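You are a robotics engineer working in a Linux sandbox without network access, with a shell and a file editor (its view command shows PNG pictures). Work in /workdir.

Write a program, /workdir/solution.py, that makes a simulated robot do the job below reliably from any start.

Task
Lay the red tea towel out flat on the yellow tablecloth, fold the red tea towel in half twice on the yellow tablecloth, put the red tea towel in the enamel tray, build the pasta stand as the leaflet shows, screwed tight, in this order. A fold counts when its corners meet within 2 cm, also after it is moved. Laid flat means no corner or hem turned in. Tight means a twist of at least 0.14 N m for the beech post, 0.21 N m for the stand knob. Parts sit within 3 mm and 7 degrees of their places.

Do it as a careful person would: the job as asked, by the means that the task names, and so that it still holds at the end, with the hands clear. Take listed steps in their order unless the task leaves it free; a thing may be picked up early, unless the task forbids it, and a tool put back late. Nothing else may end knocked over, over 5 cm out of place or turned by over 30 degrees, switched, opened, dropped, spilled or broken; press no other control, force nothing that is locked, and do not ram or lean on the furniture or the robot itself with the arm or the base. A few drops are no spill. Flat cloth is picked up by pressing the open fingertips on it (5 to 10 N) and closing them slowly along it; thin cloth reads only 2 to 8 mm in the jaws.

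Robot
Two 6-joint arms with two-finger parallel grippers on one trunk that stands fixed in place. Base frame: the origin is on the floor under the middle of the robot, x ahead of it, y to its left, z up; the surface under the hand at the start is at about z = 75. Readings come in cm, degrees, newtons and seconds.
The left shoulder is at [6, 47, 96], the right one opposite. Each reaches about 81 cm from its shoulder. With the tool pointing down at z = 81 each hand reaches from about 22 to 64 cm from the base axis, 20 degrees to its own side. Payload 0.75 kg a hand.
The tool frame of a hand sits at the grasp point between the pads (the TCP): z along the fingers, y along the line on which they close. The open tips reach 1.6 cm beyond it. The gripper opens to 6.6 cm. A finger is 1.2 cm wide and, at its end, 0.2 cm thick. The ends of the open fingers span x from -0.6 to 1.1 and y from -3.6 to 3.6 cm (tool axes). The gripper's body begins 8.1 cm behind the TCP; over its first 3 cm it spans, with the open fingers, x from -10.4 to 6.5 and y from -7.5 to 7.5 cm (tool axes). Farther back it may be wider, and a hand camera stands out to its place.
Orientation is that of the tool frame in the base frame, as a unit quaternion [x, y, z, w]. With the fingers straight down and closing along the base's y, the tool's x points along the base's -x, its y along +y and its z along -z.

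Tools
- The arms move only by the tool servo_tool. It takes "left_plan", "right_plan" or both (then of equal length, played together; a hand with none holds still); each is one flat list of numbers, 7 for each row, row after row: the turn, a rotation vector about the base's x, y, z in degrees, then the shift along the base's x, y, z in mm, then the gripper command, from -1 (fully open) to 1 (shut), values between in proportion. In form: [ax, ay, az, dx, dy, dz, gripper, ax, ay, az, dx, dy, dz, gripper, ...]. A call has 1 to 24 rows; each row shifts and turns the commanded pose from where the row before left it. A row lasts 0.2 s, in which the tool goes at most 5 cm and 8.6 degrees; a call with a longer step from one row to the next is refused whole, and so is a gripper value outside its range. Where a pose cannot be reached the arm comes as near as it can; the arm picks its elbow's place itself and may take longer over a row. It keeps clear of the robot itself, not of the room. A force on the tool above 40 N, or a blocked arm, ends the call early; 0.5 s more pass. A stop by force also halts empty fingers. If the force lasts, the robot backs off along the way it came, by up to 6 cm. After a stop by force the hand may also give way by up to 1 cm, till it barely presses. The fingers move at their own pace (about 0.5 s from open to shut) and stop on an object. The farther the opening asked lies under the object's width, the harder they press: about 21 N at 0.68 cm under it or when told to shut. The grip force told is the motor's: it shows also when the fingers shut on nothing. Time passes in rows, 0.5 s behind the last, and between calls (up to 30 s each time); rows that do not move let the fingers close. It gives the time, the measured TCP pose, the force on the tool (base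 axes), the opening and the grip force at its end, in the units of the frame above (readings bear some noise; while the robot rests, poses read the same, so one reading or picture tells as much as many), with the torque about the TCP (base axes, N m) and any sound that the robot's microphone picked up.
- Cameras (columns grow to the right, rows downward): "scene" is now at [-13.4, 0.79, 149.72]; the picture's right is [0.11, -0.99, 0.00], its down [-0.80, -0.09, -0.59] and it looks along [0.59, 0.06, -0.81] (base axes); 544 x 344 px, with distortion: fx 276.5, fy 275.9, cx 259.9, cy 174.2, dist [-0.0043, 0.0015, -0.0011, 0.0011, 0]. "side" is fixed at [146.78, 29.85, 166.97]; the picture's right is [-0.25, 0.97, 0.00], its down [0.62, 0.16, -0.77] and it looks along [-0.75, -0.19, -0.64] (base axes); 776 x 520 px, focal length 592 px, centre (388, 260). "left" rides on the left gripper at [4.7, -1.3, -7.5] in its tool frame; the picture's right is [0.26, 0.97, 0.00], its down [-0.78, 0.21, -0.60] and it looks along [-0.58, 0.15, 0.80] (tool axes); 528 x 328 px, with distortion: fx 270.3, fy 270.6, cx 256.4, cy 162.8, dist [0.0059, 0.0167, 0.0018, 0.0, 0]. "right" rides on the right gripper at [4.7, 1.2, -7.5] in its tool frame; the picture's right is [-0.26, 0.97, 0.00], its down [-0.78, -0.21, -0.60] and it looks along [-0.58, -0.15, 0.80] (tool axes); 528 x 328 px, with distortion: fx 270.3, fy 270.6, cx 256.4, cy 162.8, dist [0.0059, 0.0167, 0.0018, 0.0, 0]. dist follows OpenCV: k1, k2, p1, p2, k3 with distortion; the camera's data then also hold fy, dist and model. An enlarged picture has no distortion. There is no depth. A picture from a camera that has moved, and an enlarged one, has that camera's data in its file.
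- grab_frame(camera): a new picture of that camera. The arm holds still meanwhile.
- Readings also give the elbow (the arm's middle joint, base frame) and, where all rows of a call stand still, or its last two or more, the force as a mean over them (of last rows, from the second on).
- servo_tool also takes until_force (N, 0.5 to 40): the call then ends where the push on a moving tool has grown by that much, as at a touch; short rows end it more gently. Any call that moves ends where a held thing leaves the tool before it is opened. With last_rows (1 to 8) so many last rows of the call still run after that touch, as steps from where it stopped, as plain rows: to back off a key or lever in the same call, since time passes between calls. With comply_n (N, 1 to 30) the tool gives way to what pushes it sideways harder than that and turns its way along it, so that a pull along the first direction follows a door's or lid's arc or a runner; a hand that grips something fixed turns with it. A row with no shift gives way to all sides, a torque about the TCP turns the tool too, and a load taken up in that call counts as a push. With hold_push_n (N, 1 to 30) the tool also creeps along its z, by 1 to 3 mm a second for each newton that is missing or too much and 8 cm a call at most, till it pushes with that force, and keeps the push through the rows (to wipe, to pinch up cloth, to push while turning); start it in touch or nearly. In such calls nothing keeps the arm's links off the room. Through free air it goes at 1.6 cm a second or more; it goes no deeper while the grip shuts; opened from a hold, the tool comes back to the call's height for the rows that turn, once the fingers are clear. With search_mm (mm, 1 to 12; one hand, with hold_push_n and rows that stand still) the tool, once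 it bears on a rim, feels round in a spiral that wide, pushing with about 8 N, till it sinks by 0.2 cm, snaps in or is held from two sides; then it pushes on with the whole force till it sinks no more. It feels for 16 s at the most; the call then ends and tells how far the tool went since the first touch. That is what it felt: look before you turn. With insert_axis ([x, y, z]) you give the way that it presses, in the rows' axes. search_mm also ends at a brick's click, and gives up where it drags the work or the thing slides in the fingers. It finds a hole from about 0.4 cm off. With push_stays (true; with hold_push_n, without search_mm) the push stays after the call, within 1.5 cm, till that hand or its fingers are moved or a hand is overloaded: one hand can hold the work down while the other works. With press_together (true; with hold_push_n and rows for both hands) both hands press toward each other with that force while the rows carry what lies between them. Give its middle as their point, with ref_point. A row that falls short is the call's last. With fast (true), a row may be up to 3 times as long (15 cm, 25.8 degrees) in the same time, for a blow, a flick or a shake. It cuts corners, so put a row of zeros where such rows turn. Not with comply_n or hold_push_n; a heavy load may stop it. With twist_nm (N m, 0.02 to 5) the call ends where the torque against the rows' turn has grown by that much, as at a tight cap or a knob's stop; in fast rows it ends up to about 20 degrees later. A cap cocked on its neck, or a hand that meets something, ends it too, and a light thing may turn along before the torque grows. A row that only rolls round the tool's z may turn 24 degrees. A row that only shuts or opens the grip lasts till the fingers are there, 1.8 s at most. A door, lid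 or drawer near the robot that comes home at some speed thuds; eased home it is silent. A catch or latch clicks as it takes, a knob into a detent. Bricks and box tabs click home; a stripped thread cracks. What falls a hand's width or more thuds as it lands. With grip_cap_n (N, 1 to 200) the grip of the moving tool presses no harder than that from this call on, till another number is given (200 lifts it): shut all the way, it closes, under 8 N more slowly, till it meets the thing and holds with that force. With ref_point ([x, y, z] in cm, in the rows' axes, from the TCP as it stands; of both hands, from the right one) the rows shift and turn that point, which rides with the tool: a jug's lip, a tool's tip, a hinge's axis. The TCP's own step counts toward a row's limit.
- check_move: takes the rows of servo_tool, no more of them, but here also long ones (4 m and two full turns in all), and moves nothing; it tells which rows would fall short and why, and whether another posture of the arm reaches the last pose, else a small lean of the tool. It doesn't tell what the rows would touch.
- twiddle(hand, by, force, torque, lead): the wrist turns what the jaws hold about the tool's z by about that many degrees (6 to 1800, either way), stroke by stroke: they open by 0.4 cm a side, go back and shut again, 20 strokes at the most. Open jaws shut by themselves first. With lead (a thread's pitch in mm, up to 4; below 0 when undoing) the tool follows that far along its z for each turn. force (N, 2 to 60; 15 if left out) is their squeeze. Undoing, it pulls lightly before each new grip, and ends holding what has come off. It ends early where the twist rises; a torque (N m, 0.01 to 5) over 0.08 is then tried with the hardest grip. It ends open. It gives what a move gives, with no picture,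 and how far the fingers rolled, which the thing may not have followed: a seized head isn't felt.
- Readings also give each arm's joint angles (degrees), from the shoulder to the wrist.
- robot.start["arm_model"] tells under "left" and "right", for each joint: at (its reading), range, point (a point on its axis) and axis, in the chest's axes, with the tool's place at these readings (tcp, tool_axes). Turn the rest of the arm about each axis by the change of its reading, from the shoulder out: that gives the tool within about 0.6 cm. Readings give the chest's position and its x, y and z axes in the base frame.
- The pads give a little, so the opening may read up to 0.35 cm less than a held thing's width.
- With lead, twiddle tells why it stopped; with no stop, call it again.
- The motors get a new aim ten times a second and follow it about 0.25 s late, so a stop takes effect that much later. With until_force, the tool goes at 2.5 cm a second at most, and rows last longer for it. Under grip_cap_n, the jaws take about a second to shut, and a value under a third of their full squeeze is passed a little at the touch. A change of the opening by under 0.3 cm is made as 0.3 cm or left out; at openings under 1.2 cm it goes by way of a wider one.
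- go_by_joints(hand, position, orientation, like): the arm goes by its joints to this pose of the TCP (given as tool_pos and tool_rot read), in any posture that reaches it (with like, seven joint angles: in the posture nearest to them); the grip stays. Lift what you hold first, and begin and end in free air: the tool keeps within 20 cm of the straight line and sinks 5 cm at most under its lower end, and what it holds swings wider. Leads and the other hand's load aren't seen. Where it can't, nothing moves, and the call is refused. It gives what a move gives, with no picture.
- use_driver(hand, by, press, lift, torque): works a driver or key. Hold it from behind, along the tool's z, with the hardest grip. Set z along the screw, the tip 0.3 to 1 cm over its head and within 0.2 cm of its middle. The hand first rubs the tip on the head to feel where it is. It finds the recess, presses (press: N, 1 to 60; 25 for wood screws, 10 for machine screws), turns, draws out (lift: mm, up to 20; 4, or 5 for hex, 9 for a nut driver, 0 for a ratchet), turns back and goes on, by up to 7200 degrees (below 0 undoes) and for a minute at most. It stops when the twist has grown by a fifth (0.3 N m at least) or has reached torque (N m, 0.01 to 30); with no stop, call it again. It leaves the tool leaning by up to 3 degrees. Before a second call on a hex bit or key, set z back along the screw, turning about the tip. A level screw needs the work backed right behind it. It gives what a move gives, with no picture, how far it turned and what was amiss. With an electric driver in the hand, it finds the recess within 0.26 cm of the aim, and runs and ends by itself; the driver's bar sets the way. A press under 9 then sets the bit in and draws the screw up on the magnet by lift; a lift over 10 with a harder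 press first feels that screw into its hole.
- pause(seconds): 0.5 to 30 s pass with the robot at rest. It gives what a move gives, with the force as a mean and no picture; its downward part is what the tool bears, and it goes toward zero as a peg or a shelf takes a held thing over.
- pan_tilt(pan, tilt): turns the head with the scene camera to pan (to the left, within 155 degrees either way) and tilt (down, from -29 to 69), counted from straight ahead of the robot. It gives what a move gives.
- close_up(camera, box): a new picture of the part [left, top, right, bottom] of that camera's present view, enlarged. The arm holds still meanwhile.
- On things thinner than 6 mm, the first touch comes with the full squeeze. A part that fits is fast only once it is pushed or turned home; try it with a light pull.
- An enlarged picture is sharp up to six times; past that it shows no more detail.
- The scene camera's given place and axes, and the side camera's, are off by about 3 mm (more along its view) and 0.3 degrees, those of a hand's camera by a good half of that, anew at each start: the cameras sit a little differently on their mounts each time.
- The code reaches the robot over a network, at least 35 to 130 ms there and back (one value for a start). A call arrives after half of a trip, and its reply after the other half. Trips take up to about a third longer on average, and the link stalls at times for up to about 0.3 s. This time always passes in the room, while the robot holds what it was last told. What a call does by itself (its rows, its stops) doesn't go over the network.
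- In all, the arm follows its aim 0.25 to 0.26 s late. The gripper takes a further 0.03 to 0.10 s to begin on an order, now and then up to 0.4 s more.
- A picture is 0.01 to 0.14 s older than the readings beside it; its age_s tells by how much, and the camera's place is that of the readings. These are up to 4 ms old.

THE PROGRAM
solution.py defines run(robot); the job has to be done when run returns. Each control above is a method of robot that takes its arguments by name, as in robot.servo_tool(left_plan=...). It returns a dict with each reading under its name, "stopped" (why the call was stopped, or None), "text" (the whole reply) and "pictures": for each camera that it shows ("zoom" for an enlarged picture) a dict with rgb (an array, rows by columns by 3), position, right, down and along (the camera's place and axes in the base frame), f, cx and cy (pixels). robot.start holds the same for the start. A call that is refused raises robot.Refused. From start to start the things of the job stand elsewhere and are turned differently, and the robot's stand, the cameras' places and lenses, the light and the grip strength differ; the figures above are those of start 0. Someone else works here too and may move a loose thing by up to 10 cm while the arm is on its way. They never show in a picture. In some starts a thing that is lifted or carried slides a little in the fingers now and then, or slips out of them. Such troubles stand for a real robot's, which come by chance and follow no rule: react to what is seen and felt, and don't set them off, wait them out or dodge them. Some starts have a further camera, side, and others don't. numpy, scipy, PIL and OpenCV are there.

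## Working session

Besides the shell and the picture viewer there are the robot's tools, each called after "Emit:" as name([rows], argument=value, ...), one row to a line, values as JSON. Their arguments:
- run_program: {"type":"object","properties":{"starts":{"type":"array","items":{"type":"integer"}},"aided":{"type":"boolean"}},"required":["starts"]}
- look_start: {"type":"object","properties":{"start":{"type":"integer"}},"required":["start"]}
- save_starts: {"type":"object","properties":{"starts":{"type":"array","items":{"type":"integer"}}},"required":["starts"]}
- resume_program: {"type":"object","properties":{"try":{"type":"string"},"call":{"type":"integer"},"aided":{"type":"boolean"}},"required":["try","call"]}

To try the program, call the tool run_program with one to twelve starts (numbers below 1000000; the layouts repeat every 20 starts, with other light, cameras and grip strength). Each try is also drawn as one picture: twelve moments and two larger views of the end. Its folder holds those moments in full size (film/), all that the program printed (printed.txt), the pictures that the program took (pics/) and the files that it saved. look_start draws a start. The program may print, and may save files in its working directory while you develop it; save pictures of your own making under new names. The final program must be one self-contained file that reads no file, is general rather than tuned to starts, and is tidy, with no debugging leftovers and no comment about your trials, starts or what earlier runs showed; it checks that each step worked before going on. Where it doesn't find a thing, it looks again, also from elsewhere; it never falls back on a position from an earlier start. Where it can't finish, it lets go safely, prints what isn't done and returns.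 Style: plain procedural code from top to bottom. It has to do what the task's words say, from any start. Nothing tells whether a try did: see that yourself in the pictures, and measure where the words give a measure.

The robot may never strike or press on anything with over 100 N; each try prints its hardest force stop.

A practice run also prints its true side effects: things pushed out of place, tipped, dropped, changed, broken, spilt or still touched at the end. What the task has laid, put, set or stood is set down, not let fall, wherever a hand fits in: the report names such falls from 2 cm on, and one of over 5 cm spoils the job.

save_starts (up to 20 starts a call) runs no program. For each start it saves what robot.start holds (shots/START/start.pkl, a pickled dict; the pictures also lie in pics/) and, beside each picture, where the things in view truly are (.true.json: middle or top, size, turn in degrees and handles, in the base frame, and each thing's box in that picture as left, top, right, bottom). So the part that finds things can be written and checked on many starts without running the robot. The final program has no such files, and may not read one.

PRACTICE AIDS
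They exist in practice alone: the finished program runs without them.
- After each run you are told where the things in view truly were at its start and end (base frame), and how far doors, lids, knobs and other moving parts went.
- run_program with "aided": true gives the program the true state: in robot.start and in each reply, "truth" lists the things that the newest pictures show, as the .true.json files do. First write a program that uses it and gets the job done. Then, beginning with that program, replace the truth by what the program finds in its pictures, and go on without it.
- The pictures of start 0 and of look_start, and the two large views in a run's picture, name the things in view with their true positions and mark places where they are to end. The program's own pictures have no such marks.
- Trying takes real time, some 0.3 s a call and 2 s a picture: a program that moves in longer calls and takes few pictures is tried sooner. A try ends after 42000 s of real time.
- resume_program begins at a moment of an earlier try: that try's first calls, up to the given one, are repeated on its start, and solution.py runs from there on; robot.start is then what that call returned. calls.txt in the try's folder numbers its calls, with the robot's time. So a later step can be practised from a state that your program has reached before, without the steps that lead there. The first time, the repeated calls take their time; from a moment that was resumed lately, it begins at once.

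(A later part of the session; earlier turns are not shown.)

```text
    return (sides_of(corners) > (29.5, 0, 25, 11)).all() and abs(bearing(corners[1] - corners[0])) < 45


def tip_of(towel, way):
    """The point of the towel that lies farthest that way, and the way inward from it."""
    outline = towel["outline"]
    tip = outline[np.argmax(outline @ way)]
    return tip, unit(outline[abs(np.linalg.norm(outline - tip, axis=1) - 5) < 1].mean(0) - tip)


def draw_out(by):
    """Lifts the towel by what the left hand holds and lays it down trailing, that far off its usual place; returns the tip that hung lowest."""
    held, yaw, start = tips("left"), yaw_of("left"), on_table(-1.5, 8) + by
    up = [(held, 3, yaw), (0.7 * held + 0.3 * start, 25, yaw), (0.2 * held + 0.8 * start, 46, 90), (start, 46, 90)]
    for way in (up, [(start + run * heading(8), 46 - 0.9 * run, 100) for run in (23, 47)]):
        need(carry({"left": [fingertips("left", *at) for at in way]}, rest=4), "the towel slipped from the hand")
    hs('rope')
    return tip_of(towel_in(see_table()), heading(190))


def take_diagonal(towel):
    """Gets two opposite corners out of a heap: what hangs lowest is a corner, and what hangs lowest from a corner is the opposite one."""
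    way, by, goal = heading(np.random.uniform(-60, 20)), ORIGIN, on_table(4, 2)
    gather(dict(left=(towel["middle"] - 2.4 * way, way)), 0, HANDS, 5.7)
    for k in range(7):
        tip, inward = draw_out(by)
        if k == 0 or apart(tip, tips("left")) < 36 + 4 * (S["opening"]["left"] > 0.33):
< truncated lines 333-339 >
...ise Failed("no corner of the towel came free")


def take_corners(towel):
    """Lays the towel down from its diagonal, which shows its other corners, and takes the one next to the right hand's."""
    take_diagonal(towel)
    hs('pinched')
    S["twist"] = dict.fromkeys(HANDS, 0)
    ways = dict(right=((tips("right"), 4), (on_table(6, 4), 26), (on_table(4.5, 2.5), 31)), left=((on_table(41, 14), 8), (on_table(36, 20), 26), (on_table(24, 34), 31)))
    need(carry({hand: [fingertips(hand, *at, 95) for at in way] for hand, way in ways.items()}), "the towel slipped from a hand")
    both([raised(level_pair(4.5, 2.5, 39), 0, 31)], rest=5)
    sv('diag')
    both([raised(level_pair(4.5, 2.5, span), x, height) for span, x, height in ((39, 0, 25), (39, 9, 14), (33, 17, 6))])
    let_go("left")
    aside("left")
    gather(dict(left=tip_of(towel_in(see_table()), heading(215))), 1, HANDS)
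    hs('pinched')
    need(carry({"left": [fingertips("left", tips("left") + vec(4, 3, 0), 8, 100)]}), "the towel slipped from the hand")


def fling_out():
    """Hangs the towel by the edge that the hands hold and swings it out onto the tablecloth, so that this edge falls over the table's."""
    pair = level_pair(3.7, 3, min(apart(*both_tips()), 20))
    both([raised(pair, 8, 14), raised(pair, 8, 28), raised(pair, 0, 37.5)], 3.5)
    pair[1] = pair[0] + vec(-1, spread(TOWEL[1] - 3.5), 0)
    both([raised(pair, 0, 37.5)], 1.5)
    call("pause", seconds=1.0)
    hs('hang'); tw('hang', None, 0)
    both([raised(pair + vec(0, y, 0), x, height) for x, y, height in FLING], 14.5, fast=True)
    let_go(*HANDS)
    attempt(draw_up, TOWEL[0])


def draw_on(corners, by):
    """Draws the towel away from the robot by the middle of its far edge."""
    start = corners[1:3].mean(0) - 1.5 * np.cross(unit(corners[2] - corners[1]), UP)
    stroke([start, start + np.clip(by, 2, 12) * heading(0)])


def draw_up(length):
    """Draws the towel's near edge up over the table's edge, which turns out hems and corners."""
    corners = see_towel()["corners"]
    draw_on(corners, S["edge"] + 2.5 + length * unit(corners[2] - corners[1])[1] - corners[1:3, 0].min())


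def inside_corner(corners, k):
    return corners[k] + 2 * (unit(corners[k - 1] - corners[k]) + unit(corners[k - 3] - corners[k]))


def bring_near():
    """Slides the towel till both hands can take its near edge, and returns what is seen of it then."""
    goal = on_table(3.2, 2.6)
    for _ in range(5):
        towel = see_towel()
        corners = towel["corners"]
        if corners[::3, 0].min() < goal[0] - 1.9:
            draw_on(corners, goal[0] + 1 - corners[::3, 0].min())
        elif apart(corners[0], shoulder("right")) > apart(goal, shoulder("right")) + 1.5 or corners[0, 1] < goal[1] - 1.6:
            stroke(inside_corner(corners, 0) + np.array([ORIGIN, goal - corners[0]]), -np.clip(bearing(corners[1] - corners[0]), -35, 35))
        else:
            return towel
    raise Failed("the towel is not where both hands reach it")


def lay_flat():
    """Shakes the towel out by its near edge; if that is not free, or three such shakes have not helped, by two corners."""
    towel = see_towel()
    if not (lies_along(towel) and is_flat(towel)):
        S["shakes"] = (S.get("shakes", 0) + 1) % 4 * lies_along(towel)
        if S["shakes"]:
            take_edge(bring_near(), 5.4, rolled=True)
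        else:
            take_corners(towel)
        fling_out()
        towel = see_towel()
        need(lies_along(towel) and is_flat(towel), "the towel does not lie flat")
    checkpoint('flat')
    return towel


def slide(corners, goal, turn):
    """Strokes the towel till its far right corner is at goal; the fingers press where that also turns it by about that much."""
    middle, best = corners.mean(0), (np.inf, None)
    inner = np.array([inside_corner(corners, k) for k in range(4)])
    for start in np.linspace(np.linspace(inner[0], inner[1], 17), np.linspace(inner[3], inner[2], 17), 25).reshape(-1, 3):
        end, arm = goal + rot(turn * UP) @ (start - corners[1]), start - middle
        off = np.radians(wrap(bearing(end - start) - bearing(arm)))
        turned = off - 2 * np.arctan(np.tan(off / 2) * np.exp(-norm(end - start) * norm(arm) / (norm(arm) ** 2 + (0.29 * apart(*corners[::2])) ** 2)))
        ahead = ((corners - start) @ unit(end - start)).max()
        cost = abs(np.degrees(turned) - turn) + 0.7 * max(ahead - 12, 0) + 0.05 * ahead + max(apart(start, shoulder("left")) - 55, 0)
        if end[0] > S["edge"] + 2.2 and cost < best[0]:
            best = cost, [start, end]
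    log("slide", turn, best[0], *np.ravel(best[1] or [])[[0, 1, 3, 4]])
    need(best[1], "the towel cannot be slid into place")
    stroke(best[1], np.clip(turn, -35, 35))


def push_out(length):
    """Slides the towel out over the table's edge, a little askew, till the right hand reaches its far edge; returns what is seen of it then."""
    for _ in range(6):
        towel = see_towel()
        corners = towel["corners"]
        yaw = bearing(corners[2] - corners[1]) - 90
        centre = shoulder("right") + 2.3 * heading(yaw) + 11 * heading(yaw + 90)
        goal = on_table(0, 0.9)
        goal[0] = min(centre[0] + np.sqrt(max((REACH - 2.3) ** 2 - (goal[1] - centre[1]) ** 2, 0)), S["edge"] + 0.7 * length)
        lying = (goal[0] - S["edge"] + (corners[2, 0] - corners[1, 0]) / 2) / heading(yaw)[0]
        log('out', yaw, goal, lying / length, apart(corners[1], centre))
        if abs(yaw + 3) > 9 or corners[1, 0] > goal[0] + (17 if lying > 0.46 * length else 5):
            slide(corners, on_table(np.clip(corners[1, 0] - S["edge"] - 11, 0.78 * length, length + 2), 0.9), ASKEW - yaw)
        elif corners[1, 0] > goal[0] + 5:
            slide(corners, goal - vec(0.3, 0.7, 0), np.clip(ASKEW - yaw, -4, 0))
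        elif apart(corners[1], centre) > REACH - 1.3 or corners[1, 1] < S["board"]:
            stroke(inside_corner(corners, 1) + np.array([ORIGIN, goal - corners[1]]))
        else:
            return towel
    raise Failed("the towel is not where both hands reach it")


def sides_at(towel, back):
    """Where the towel's right and left side are, that far from its far edge."""
    corners, outline = towel["corners"], towel["outline"]
    v = unit(corners[2] - corners[1])
    across = outline[abs((outline - corners[1]) @ np.cross(UP, v) - back) < 1]
    right = (across - corners[1:3].mean(0)) @ v < 0
    need(right.any() and not right.all(), "the towel's sides are not to be seen")
    return np.array([across[right].mean(0), across[~right].mean(0)])


def take_far_edge(towel, length, layers):
    """Both hands gather the far edge at its ends and draw the near end up onto the table by it; returns the span between them."""
    corners = towel["corners"]
    v = unit(corners[2] - corners[1])
    inward = np.cross(UP, v)
    pair = corners[1] + np.outer((sides_at(towel, 3) - corners[1]) @ v + vec(INSET, -2 * INSET), v)
    for point in pair:
        point += inward * (((towel["outline"] - point) @ inward)[abs((towel["outline"] - point) @ v) < 0.7].min() - 0.1)
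    log('planned', pair[:, :2].ravel())
    gather(dict(right=(pair[0], inward), left=(pair[1], inward)), layers, bite=BITE[layers])
    hs('shut')
    unjam(HANDS)
    hs('pinched'); tw('pinched'); log('lean', angle(pose('right')[1][:, 2], -UP))
    S["twist"] = dict.fromkeys(HANDS, 0)
    span = min(apart(*pair), (tips("left") - tips("right")) @ v + 0.3)
    pair = level_pair(0, INSET + 1.2, span)
    both([raised(both_tips(), 0.5, 1.5), raised(both_tips(), 2, 5), raised(pair, length - 7.5, 10.5)], 1.2, True)
    both([raised(pair, length / 2 + 4, 0.3 * length)], 1.2)
    S['span'] = span; checkpoint('drawn%d' % layers)
    return span


def near_corners():
    """The corners of the end that trails from the hands."""
    outline = towel_in(see_table())["outline"]
    return np.array([outline[outline @ way < (outline @ way).min() + 0.15].mean(0) - 0.2 * way for way in (heading(40), heading(-45))])


def crease_from(pair):
    """How far the towel's crease lies ahead of two places."""
    m, v = table_map(see_table()), unit(pair[1] - pair[0])
    u, beside, ahead = np.cross(v, UP), np.arange(-2, apart(*pair) + 3, 0.3), np.arange(10, 25, 0.1)
    grid = cells(pair[0] + beside[:, None, None] * v + ahead[:, None] * u)[..., ::-1]
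    towel, bare = (sample(m[name].astype(np.float32), grid) > 0.5 for name in ("towel", "bare"))
    rows, steps = np.nonzero(towel[:, :-18] & towel[:, 10:-8] & ~towel[:, 11:-7] & bare[:, 14:-4] & bare[:, 18:])
    need(len(rows) > 12, "the crease is not to be seen")
    line = least_squares(lambda c: np.polyval(c, beside[rows]) - ahead[steps + 10], (0, 15), loss="soft_l1", f_scale=0.3).x
    log('crease', *['%.0f:%.1f' % (beside[r], ahead[s + 10]) for r, s in zip(rows[::7], steps[::7])], np.polyval(line, (0, apart(*pair))))
    return np.polyval(line, (0, apart(*pair)))


def swing_over(span, length, short, tilt):
    """Carries the edge that the hands hold over the end that trails from them, and stops short of that; returns the places on it that the hands head for."""
    near = near_corners()
    hs('drawn'); tw('drawn'); errs('drawn'); log('near', near[:, :2].ravel(), 'span', span)
    v = unit(near[1] - near[0])
    pair, u = near[1] - np.outer(2 * INSET + 0.3 + vec(span, 0), v), np.cross(v, UP)
    arc = [(short + back * (length / 2 - short), 1.6 + up * (length / 2 - 8)) for back, up in ((0.75, 0.95), (0.4, 0.7), (0.15, 0.4), (0, 0))]
    both([raised(pair + along * u, 0, height) for along, height in arc], 1.2, True, tilt)
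    hs('low'); tw('low')
    return pair, u, v


def turn_out_hem(length):
    """The edge that was held lies rolled up; it unrolls when both hands slide the folded towel out over the table's edge and back."""
    for _ in range(4):
        towel = see_towel()
        errs('released'); checkpoint('released')
        corners, sides = towel["corners"], sides_at(towel, 3.5)
        pair = sides + np.outer((2.3, -0.13 * apart(*sides)), unit(sides[1] - sides[0]))
        if apart(pair[0], shoulder("right")) < REACH + 10.8:
            break
        stroke(inside_corner(corners, 0) + np.array([ORIGIN, on_table(0.8, 1.2) - corners[0]]))
    hover({hand: fingertips(hand, point, 0.7, 90) for hand, point in zip(("right", "left"), pair)}, 0)
    bear({hand: still([0] * 5) for hand in HANDS}, 4, push_stays=True)
    errs('pressed')
    for x in (1.3, min(length - 1, 14.5)):
        rub(dict(zip(("right", "left"), level_pair(x, 3.8, apart(*pair) + 0.7))), 90, 0)
        hs('slid'); tw('slid')
    rise(HANDS, TABLE + 5, rest=0)


def measures(towel, *size):
    """The towel, which has to have that length and width."""
    log('sides', sides_of(towel["corners"]), towel["cut"], area_in(towel["outline"]) / np.prod(size)); errs('now')
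    need(abs(sides_of(towel["corners"]) - np.tile(size, 2)).max() < 2.5, "the towel does not lie evenly")
    return towel


def even_up(corner, inward, beside):
    """One finger pins the longest layers at a corner, while the other draws the shorter ones on top of them up to it."""
    p, R = fingertips("left", corner + 3.1 * inward + 1.8 * beside, corner[2] - TABLE + 1.3, closing_along(inward, corner, "left"), 0)
    hover({"left": (p, R)}, 4.2)
    press({"left": 3 * np.sign(R[:, 1] @ inward)}, 7)
    hs('jog')
    S["grip"]["left"] = 2.9
    bear({"left": still([3.5, 2.9])}, 7)
    rise(["left"], TABLE + 8, rest=0)
    errs('jogged')


def fold_once():
    """Lays the towel's far half over its near one, and draws it on till the crease is at half the length."""
    length, width = TOWEL
    measures(see_towel(), length, width)
    pair, u, v = swing_over(take_far_edge(push_out(length), length, 1), length, 7.5, -20)
    alongs = 7.5 - np.clip(2 * (crease_from(pair) - length / 2 + 0.55), 0, 5)
    both([raised(pair + np.outer(alongs, u) + np.outer((0.3, -0.3), v), 0, 1.6)], 1.0, True, 0)
    hs('low'); tw('low')
    let_go(*HANDS, width=3.2)
    turn_out_hem(length / 2)


def fold_again():
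    """Folds the doubled towel in half; the outer layer has the longer way round the crease."""
    length, width = TOWEL[1], TOWEL[0] / 2
    measures(see_towel(), length, width)
    swing_over(take_far_edge(push_out(length), length, 2), length, 3.6, 0)
    let_go(*HANDS, width=3.2)
    turn_out_hem(length / 2)
    corners = see_towel()["corners"]
    errs('unjogged')
    even_up(corners[3], unit(corners[2] - corners[3]), unit(corners[0] - corners[3]))


def turn_round():
    """Drags the once folded towel round by the left end of its crease, till its right side faces the robot."""
    corners = measures(see_towel(), TOWEL[0] / 2, TOWEL[1])["corners"]
    stroke([inside_corner(corners, 2), *(on_table(*at) for at in TURN)], -60)


def lift_into_tray():
    """Takes the folded towel by the middle of its crease, lifts it over the tray's rim and lays it down trailing."""
    corners = measures(see_towel(), TOWEL[1] / 2, TOWEL[0] / 2)["corners"]
    (middle, yaw), out = see_tray(), np.cross(unit(corners[2] - corners[1]), UP)
    gather({"left": (corners[1:3].mean(0) - 1.2 * out, -out)}, 4, bite=6.1)
    hs('pinched'); errs('gathered'); tw('gathered')
    start, ahead = at_height(tips("left"), TABLE), heading(yaw + 90)
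    up = [(start - back * out, height, out) for back, height in ((0, 2), (2, 8), (4, 15))] + [(middle - 5.5 * ahead, 15, ahead)]
    down = [(middle + by * ahead, height, ahead) for by, height in ((-5.5, 11), (-4.5, 8.5), (-1, 5.5), (1.5, 3.5), (2.2, 2.2))]
    for path in (up, down):
        need(carry({"left": [fingertips("left", point, height, bearing(way) - 90) for point, height, way in path]}, 1.5, rest=2), "the towel slipped from the hand")
        hs('carried'); errs('carried'); tw('carried'); sz('c', tips('left') - 4 * UP, 11)
    let_go("left", width=3.5)
    move("left", pose("left")[0] + 1.5 * ahead + UP, rest=0)
    rise(["left"], TABLE + 10, rest=0)
    middle, yaw = see_tray()
    outline = places(largest(table_map(see_table(), TABLE + 1)["towel"]))
    tw('in'); errs('in'); sz('in', middle, 13); log(abs((outline - middle) @ rot(yaw * UP)).max(0))
    need(len(outline) and (abs((outline - middle) @ rot(yaw * UP))[:, :2] < vec(*TRAY) / 2 + 1).all(), "the towel is not in the tray")


def fold_and_stow():
    attempt(lay_flat, tries=8)
    attempt(fold_once)
    checkpoint('fold1')
    attempt(turn_round)
    attempt(fold_again)
    checkpoint('fold2')
    attempt(lift_into_tray)


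def tidy_towel():
    """Slides the tray aside to make room for the towel's steps, and back after them."""
    let_down()
    S["edge"], S["board"] = free_area(table_map(see_table(), TABLE))
    log('edge', S["edge"], S["board"])
    attempt(move_tray, (on_table(24, TOWEL[1] + 10.7 + TRAY[1] / 2), 0))
    try:
        attempt(fold_and_stow, tries=2)
    finally:
        if "home" in S:
            attempt(move_tray, S["home"])
    checkpoint('towel')
```

```bash
cd /workdir && cat src/core.py src/main.py build.py mk.sh
```

```text
import cv2
import numpy as np
from scipy import fft
from scipy.optimize import least_squares
from scipy.spatial import ConvexHull
from scipy.spatial.transform import Rotation

# Lengths are in cm and angles in degrees, in the base frame as the scene camera sees it.
HANDS = ("left", "right")
JOINTS = [0, 1, 3, 4, 5, 6]
UP = np.array([0.0, 0.0, 1.0])
ORIGIN = np.zeros(3)
LEVEL = np.eye(3)
TABLE = 75.0
OPEN = 6.6
TIP = 1.6
REACH = 59.5  # from the shoulder to the wrist
PLAY = np.array([0.13, 1.05, 0.36, 0.1, 0.14, 0.12])  # how far each joint trails its aim by friction
SAG = np.array([0, 1.0, 0, 0, 0, 0])  # how far each joint hangs under its aim
STIFFNESS = np.array([3.0, 10.0, 10.0, 0.7, 2.0, 0.7])  # of the joints, in N cm per square degree

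S = {}  # what is known of the robot and the things


class Failed(Exception):
    """A step could not be done."""


def need(done, what):
    if not done:
        raise Failed(what)


def attempt(step, *args, tries=3):
    """Does a step, and begins it again if it fails."""
    for _ in range(tries - 1):
        try:
            return step(*args)
        except Failed as problem:
            print(f"Trying again: {problem}.")
            log('AGAIN', problem)
    return step(*args)


# ---------------------------------------------------------------- geometry

def vec(*a):
    return np.array(a, float)


def unit(v):
    v = np.asarray(v, float)
    return v / (np.linalg.norm(v, axis=-1, keepdims=True) + 1e-12)


def norm(v):
    return float(np.linalg.norm(v))


def rot(v):
    """Rotation matrix of a rotation vector."""
    return cv2.Rodrigues(np.radians(np.asarray(v, float)))[0]


def rotvec(R):
    return Rotation.from_matrix(R).as_rotvec(degrees=True)


def turn_onto(a, b):
    """The smallest rotation that takes the direction a to b."""
    normal = np.cross(unit(a), unit(b))
    return rot(unit(normal) * angle(a, b))


def angle(a, b):
    return float(np.degrees(np.arccos(np.clip(unit(a) @ unit(b), -1, 1))))


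def heading(yaw):
    return vec(np.cos(np.radians(yaw)), np.sin(np.radians(yaw)), 0)


def bearing(v):
    return float(np.degrees(np.arctan2(v[1], v[0])))


def wrap(a, period=360):
    return (a + period / 2) % period - period / 2


def at_height(p, z):
    return vec(p[0], p[1], z)


def apart(a, b):
    """Level distance."""
    return float(np.hypot(a[0] - b[0], a[1] - b[1]))


def tool(yaw, lean=0.0):
    """Fingers down, the hand camera looking toward yaw, the fingers leaning that way by lean."""
    return rot(yaw * UP) @ rot((0, -lean, 0)) @ np.diag([-1.0, 1.0, -1.0])


# ---------------------------------------------------------------- arm model

def forward(hand, q):
    """Tool position, tool axes and Jacobian at the joint angles q, as the motors tell them."""
    m = S["model"][hand]
    R, t = LEVEL, ORIGIN
    axes, points = [], []
    for a, c, d in zip(m["axis"], m["point"], q - m["at"]):
        axes.append(R @ a)
        points.append(R @ c + t)
        turn = rot(a * d)
        R, t = R @ turn, t + R @ (c - turn @ c)
    p, axes = R @ m["tcp"] + t, np.array(axes)
    return p, R @ m["axes"], np.vstack([np.radians(np.cross(axes, p - np.array(points))).T, axes.T])


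def actual(hand, q, errors=None):
    """The same for the real arm: errors holds its joint offsets, its base's shift and tilt, and its sag."""
    e = S["errors"][hand] if errors is None else errors
    upper, fore, wrist = np.sin(np.radians([q[1] + 11, q[1] + q[2], q[1] + q[2] + q[4]]))
    p, R, J = forward(hand, q + e[:6] + vec(0, e[11] * (upper + fore - 1.4) / 2, e[12] * (fore - 1), 0, e[13] * wrist, 0))
    tilt = rot((e[9], e[10], 0))
    return tilt @ (p - shoulder(hand)) + shoulder(hand) + e[6:9], tilt @ R, J


def shoulder(hand):
    return S["model"][hand]["point"][1]


def inverse(hand, p, R, q, model=actual, stiff=0.3):
    """Joint angles near q for a tool pose, and whether they reach it."""
    low, high = S["model"][hand]["range"].T
    weight = vec(1, 1, 1, stiff, stiff, stiff)
    q = np.array(q, float)
    for _ in range(40):
        p0, R0, J = model(hand, q)
        e = np.r_[p - p0, rotvec(R @ R0.T)] * weight
        if norm(e) < 0.002:
            break
        J = J * weight[:, None]
        step = np.linalg.solve(J.T @ J + 1e-4 * np.eye(6), J.T @ e)
        q = np.clip(q + step * min(1, 20 / (abs(step).max() + 1e-9)), low + 3, high - 3)
    return q, norm(e) < 0.05


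def posture(hand, p, R):
    """Joint angles with the elbow up and the wrist bent down for a tool pose, or None."""
    m = S["model"][hand]
    way = bearing(p - 20 * R[:, 2] - shoulder(hand))
    base = m["at"][0] + wrap(way - bearing(m["point"][4] - shoulder(hand))) * np.sign(m["axis"][0][2])
    seeds = [vec(base, 25, 70, 0, 70, roll) for roll in range(-150, 151, 30)]
    q, reached = inverse(hand, p, R, min(seeds, key=lambda s: norm(rotvec(forward(hand, s)[1] @ R.T))))
    return q if reached and q[2] > 24 and q[4] > 12 and abs(q[3]) < 110 else None


def setup(robot):
    start = robot.start
    S.clear()
    S.update(robot=robot, model={}, errors={}, mount={}, lens={}, q={}, slack={}, grip={}, opening={}, force={}, sights={}, held={},
             built=[], filled=[], strays=set())
    origin, axes = vec(*start["chest position"]), np.array(start["chest axes"], float).T
    for hand in HANDS:
        m = start["arm_model"][hand]
        S["model"][hand] = dict(
            at=vec(*m["at"])[JOINTS], range=np.array(m["range"])[JOINTS],
            point=np.array(m["point"])[JOINTS] @ axes.T + origin, axis=unit(np.array(m["axis"])[JOINTS] @ axes.T),
            tcp=axes @ m["tcp"] + origin, axes=Rotation.from_matrix(axes @ np.array(m["tool_axes"]).T).as_matrix())
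        S["errors"][hand], S["slack"][hand], S["sights"][hand] = np.zeros(14), np.zeros(6), []
        S["grip"][hand] = start[hand + "_opening"]
    note(start)
    S["aim"] = {hand: forward(hand, S["q"][hand])[1] for hand in HANDS}


def note(reply):
    """Keeps the readings of a reply; the joint angles are sharpened by the finer tool readings."""
    for hand in HANDS:
        if hand + "_tool_pos" in reply:
            q = vec(*reply[hand + "_joint angles"])[JOINTS]
            p, R, J = forward(hand, q)
            e = np.r_[reply[hand + "_tool_pos"] - p, rotvec(Rotation.from_quat(reply[hand + "_tool_rot"]).as_matrix() @ R.T)]
            weight = vec(5, 5, 5, 1, 1, 1)
            J = J * weight[:, None]
            S["q"][hand] = q + np.linalg.solve(J.T @ J + np.eye(6), J.T @ (e * weight))
            S["opening"][hand] = reply[hand + "_opening"]
            S["force"][hand] = vec(*reply.get(hand + "_mean force", reply[hand + "_contact_force"]))
            S["reply"] = reply
    return reply


def track(reply, args):
    """Follows how the tools are told to stand; a stop sets the aim of both arms to where they are."""
    for hand in HANDS:
        for turn in np.reshape(args.get(hand + "_plan", []), (-1, 7))[:, :3]:
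            S["aim"][hand] = rot(turn) @ S["aim"][hand]
        if reply.get("stopped"):
            S["aim"][hand], S["slack"][hand] = forward(hand, S["q"][hand])[1], np.zeros(6)
    return reply


def call(name, **args):
    return track(note(getattr(S["robot"], name)(**args)), args)


def pose(hand):
    return actual(hand, S["q"][hand])[:2]


# ---------------------------------------------------------------- moving

def row(a, b, opening, share=1.0):
    """A row of servo_tool that goes that share of the way from the aim a to the aim b."""
    turn, shift = rotvec(b[1] @ a[1].T), 10 * (b[0] - a[0])
    return [float(v) for v in (*turn * share, *shift * share, np.clip(1 - 2 * opening / OPEN, -1, 1))]


def still(openings):
    """Rows in which only the fingers move."""
    return sum((row((ORIGIN, LEVEL), (ORIGIN, LEVEL), opening) for opening in openings), [])


def go_to(hand, q):
    """Takes the arm to these joint angles by its joints; after this it is known exactly how the tool is aimed."""
    p, R, _ = forward(hand, q - SAG)
    call("go_by_joints", hand=hand, position=p.tolist(), orientation=Rotation.from_matrix(R).as_quat().tolist(), like=np.insert(q, 2, 0).tolist())
    S["aim"][hand], S["slack"][hand] = R, np.zeros(6)


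def follow(ways, openings=None, rest=1, free=True, **options):
    """Takes the arms along ways, {hand: [joint angles, ...]}, in step, leading each joint by its friction.

    With free false, what an arm falls short of its way is remembered as the push that it keeps up.
    """
    S["grip"].update(openings or {})
    targets, runs, plans, size = {}, {}, {hand: [] for hand in ways}, 3 if options.get("fast") else 1
    for hand, way in ways.items():
        q, slack, run = S["q"][hand], S["slack"][hand], np.zeros(6)
        targets[hand] = [q + slack]
        for k, step in enumerate(way):
            slack = np.clip(np.clip(slack, -PLAY, PLAY) + PLAY * (step - q) / 0.03, -PLAY, PLAY)
            targets[hand] += [q + slack] * (k == 0) + [step + slack]
            q, run = step, run * (run * (step - q) >= 0) + step - q
        runs[hand] = run
    aims = {hand: [forward(hand, q) for q in qs] for hand, qs in targets.items()}
    if all(abs(qs[1] - qs[0]).max() < 0.5 for qs in targets.values()):
        aims = {hand: poses[:1] + poses[2:] for hand, poses in aims.items()}
    for k in range(1, min(map(len, aims.values()))):
        whole = [row(poses[k - 1], poses[k], 0) for poses in aims.values()]
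        n = int(max(max(norm(r[:3]) / 8.4, norm(r[3:6]) / 49) for r in whole) / size) + 1
        for hand, poses in aims.items():
            plans[hand] += row(poses[k - 1], poses[k], S["grip"][hand], 1 / n) * n
    plans = {hand + "_plan": rows + still([S["grip"][hand]] * rest) for hand, rows in plans.items()}
    for first in range(0, min(map(len, plans.values())), 24 * 7):
        reply = call("servo_tool", **{name: rows[first:first + 24 * 7] for name, rows in plans.items()}, **options)
        if reply["stopped"]:
            break
    for hand, run in runs.items():
        slack = targets[hand][-1] - S["q"][hand]
        followed = (abs(run) > 0.7) | ((S["q"][hand] - ways[hand][-1] + run) * np.sign(run) > 0.1) & (abs(run) > 0.03)
        if not reply["stopped"]:
            S["slack"][hand] = np.where(followed, PLAY * np.sign(run), np.clip(slack, -PLAY, PLAY)) if free else slack
        if S["q"][hand][2] < 17:  # a straight elbow might go on to bend the wrong way
            log('STRAIGHT', hand, S["q"][hand], ways[hand][-1])
            go_to(hand, ways[hand][-1] + max(32 - ways[hand][-1][2], 0) * vec(0, -0.5, 1, 0, -0.5, 0))
    return reply


def lines(paths, step=3.0):
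    """Joint angles along straight lines from where the tools are through their poses, {hand: [(p, R), ...]}, in step."""
    paths = {hand: [pose(hand), *poses] for hand, poses in paths.items()}
    ways = {hand: [S["q"][hand]] for hand in paths}
    for leg in range(1, min(map(len, paths.values()))):
        legs = {hand: (*path[leg - 1], path[leg][0] - path[leg - 1][0], rotvec(path[leg][1] @ path[leg - 1][1].T)) for hand, path in paths.items()}
        n = int(max(max(norm(by) / step, norm(turn) / min(max(7.5, 1.6 * step), 4 * step)) for _, _, by, turn in legs.values())) + 1
        for hand, (p, R, by, turn) in legs.items():
            for k in range(1, n + 1):
                q, reached = inverse(hand, p + by * k / n, rot(turn * k / n) @ R, ways[hand][-1])
                if not reached and norm(actual(hand, q)[0] - p - by * k / n) > 0.7:
                    raise Failed(f"the {hand} arm does not reach {np.round(p + by).tolist()}")
                ways[hand].append(q)
    return {hand: way[1:] for hand, way in ways.items()}


def carry(paths, step=2.5, least=0.08, **options):
    """Takes what the hands hold along their paths, and tells whether they still hold it."""
    ways = lines(paths, step)
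    for _ in range(4):
        stopped = follow(ways, **options)["stopped"]
        if not stopped or min(S["opening"][hand] for hand in ways) < least:
            break
        done = int(np.argmin(sum(np.linalg.norm(np.array(way) - S["q"][hand], axis=1) for hand, way in ways.items())))
        ways = {hand: way[min(done + 1, len(way) - 1):] for hand, way in ways.items()}
    return min(S["opening"][hand] for hand in ways) >= least


def straight(hand, poses, step=3.0):
    return lines({hand: poses}, step)[hand]


def move(hand, p, R=None, step=3.0, opening=None, **options):
    R = pose(hand)[1] if R is None else R
    return follow({hand: straight(hand, [(np.array(p, float), R)], step)}, None if opening is None else {hand: opening}, **options)


def shift(hand, by, **options):
    return move(hand, pose(hand)[0] + by, **options)


def drawn_in(hand, p, R, spare=1.0):
    """The point p, drawn level toward the shoulder as far as it takes to reach it."""
    arm = p - 20 * R[:, 2] - shoulder(hand)
    room = np.sqrt((REACH - spare) ** 2 - arm[2] ** 2)
    return p - at_height(arm, 0) * max(0, 1 - room / apart(arm, ORIGIN))


def column(hand, q, height, step):
    """Joint angles that take the tool straight up from where it is at q to height."""
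    p, R, _ = actual(hand, q)
    way = [q]
    for z in np.linspace(p[2], height, int(max(height - p[2], 0) / step + 0.9) + 1)[1:]:
        way.append(inverse(hand, drawn_in(hand, at_height(p, z), R), R, way[-1])[0])
    return way


def route(hand, p, R, height, step):
    """Joint angles that take the tool up to height, across by the joints, and down to the pose."""
    goal = posture(hand, np.array(p, float), R)
    if goal is None:
        raise Failed(f"the {hand} arm does not reach {np.round(p).tolist()}")
    way, down = column(hand, S["q"][hand], height, step), column(hand, goal, height, step)[::-1]
    q0, a, b = way[-1], actual(hand, way[-1])[0], actual(hand, down[0])[0]
    n = int(max(1.2 * norm(b - a) / step, abs(down[0] - q0).max() / (2 * step))) + 1
    for k in range(1, n + 1):
        q = q0 + (down[0] - q0) * k / n
        here, axes, _ = actual(hand, q)
        way.append(inverse(hand, at_height(here, max(here[2], a[2] + (b[2] - a[2]) * k / n)), axes, q)[0])
    return way[1:] + down[1:]


def together(ways, openings=None, **options):
    """Follows ways of unequal length."""
    n = max(map(len, ways.values()))
    return follow({hand: way + way[-1:] * (n - len(way)) for hand, way in ways.items()}, openings, **options)


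def travel(goals, height=0.0, step=4.5, opening=None, **options):
    """Takes the tools through free air, at height or above, to their poses, {hand: (p, R)}."""
    openings = None if opening is None else dict.fromkeys(goals, opening)
    reply = together({hand: route(hand, p, R, height, step) for hand, (p, R) in goals.items()}, openings, **options)
    need(not reply["stopped"], "an arm was stopped on its way")


def rise(hands, height, step=4.0, **options):
    return together({hand: column(hand, S["q"][hand], height, step) for hand in hands}, **options)


def settle(hand, p, R, within=0.06, point=ORIGIN, tries=6, along=ORIGIN):
    """Brings the tool, and most exactly its point (tool axes), to the pose against the joints' friction; errors along matter less."""
    scale = LEVEL - 0.75 * np.outer(along, along)
    for _ in range(tries):
        here, axes, J = actual(hand, S["q"][hand])
        off, turned = p + R @ point - here - axes @ point, rotvec(R @ axes.T)
        if norm(scale @ off) < within and norm(turned) < 0.6 + 3 * within:
            return True
        if norm(off) > 0.8 or norm(turned) > 2:
            move(hand, p, R, step=0.8)
            continue
        J = np.vstack([scale @ (J[:3] + np.radians(np.cross(J[3:].T, axes @ point)).T), 0.06 * J[3:]])
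        wanted, best = np.r_[scale @ off, 0.06 * turned], None
        for choice in range(1, 64):
            used = np.array([choice >> j & 1 for j in range(6)], bool)
            step = np.zeros(6)
            step[used] = np.linalg.lstsq(J[:, used], wanted, rcond=None)[0]
            doubt = 0.04 + np.maximum(0.14 - abs(step), 0) + 0.08 * abs(np.sign(step) * PLAY - S["slack"][hand])
            cost = norm(J @ step - wanted) ** 2 + norm(doubt * used * np.linalg.norm(J, axis=0)) ** 2
            if best is None or cost < best[0]:
                best = cost, step
        follow({hand: [S["q"][hand] + best[1]]})
    return False


def reach(goals, within=0.4, step=3.0, **options):
    """Moves straight to the poses, {hand: (p, R)}, and moves on if the soft joints leave a tool short of its pose."""
    for _ in range(3):
        reply = follow(lines({hand: [goal] for hand, goal in goals.items()}, step), **options)
        goals = {hand: goal for hand, goal in goals.items() if norm(pose(hand)[0] - goal[0]) > within}
        if reply["stopped"] or not goals:
            break
    return reply


def pushed(hand, way):
    """Notes that the joints are loaded by a push of the tool along way."""
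    torque = actual(hand, S["q"][hand])[2][:3].T @ unit(way)
    S["slack"][hand] = PLAY * np.clip(torque / 0.1, -1, 1)


def bias(hand, push):
    """Takes the lead out of the joints and sets their aims so that the tool pushes with that force where it is."""
    q = S["q"][hand]
    aim = q + actual(hand, q)[2][:3].T @ push / STIFFNESS
    rows = row(forward(hand, q + S["slack"][hand]), forward(hand, aim), S["grip"][hand])
    if not call("servo_tool", **{hand + "_plan": rows})["stopped"]:
        S["slack"][hand] = aim - S["q"][hand]


def grip(hand, opening, **options):
    """Moves only the fingers, and returns the opening that they reach."""
    S["grip"][hand] = opening
    call("servo_tool", **{hand + "_plan": still([opening] * 2)}, **options)
    return S["opening"][hand]


# ---------------------------------------------------------------- the job

def get_ready():
    """Finds the stand's parts, and learns from looking at them where each arm truly is."""
    mount_cameras(S["robot"].start)
    survey()
    for hand in HANDS:
        calibrate(hand, VIEWS[hand])
        log(hand, S['errors'][hand])
        park(hand)
    checkpoint('cal')


def give_up():
    """Sets down what the hands hold, and takes them clear."""
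    for hand in HANDS:
        try:
            if S["grip"][hand] < S["opening"][hand] - 0.08 and tips(hand)[2] > TABLE + 2:
                shift(hand, (TABLE + 2 - tips(hand)[2]) * UP, until_force=12)
            let_go(hand, width=OPEN)
            park(hand, height=min(pose(hand)[0][2] + 6, TABLE + 40))
        except (Failed, S["robot"].Refused) as problem:
            print(f"The {hand} hand stays where it is: {problem}.")


def run(robot):
    setup(robot)
    undone = ["laying the towel flat, folding it twice and putting it in the tray", "building the pasta stand"]
    try:
        get_ready()
        for step in (tidy_towel, build_stand):
            step()
            undone.pop(0)
        print("The folded towel is in the tray and the pasta stand is built.")
    except (Failed, robot.Refused) as problem:
        log('FAILED', problem); checkpoint('failed')
        give_up()
        print(f"Stopped, because {problem}. Not done: {'; '.join(undone)}.")
import sys,zlib,base64,pickle
# build.py exp [checkpoint.pkl]
parts=['core','vision','parts','cloth','towel','stand','main']
import os
s=''.join(open(f'src/{p}.py').read() for p in parts if os.path.exists(f'src/{p}.py'))
if len(sys.argv)>1:
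    st=''
    if len(sys.argv)>2:
        raw=open(sys.argv[2],'rb').read();st=base64.b64encode(zlib.compress(raw)).decode();print('call',pickle.loads(raw)['calls'])
    s+=open('src/dev.py').read()+f'STATE={st!r}\n'+open(f'src/{sys.argv[1]}.py').read()
open('solution.py','w').write(s);compile(s,'solution.py','exec')
#!/bin/sh
# mk.sh EXP [cp]: x.py + exp
cat src/x.py src/$1.py > src/_e.py && python3 build.py _e ${2:-runs/011_start0/cp_cal.pkl}
```

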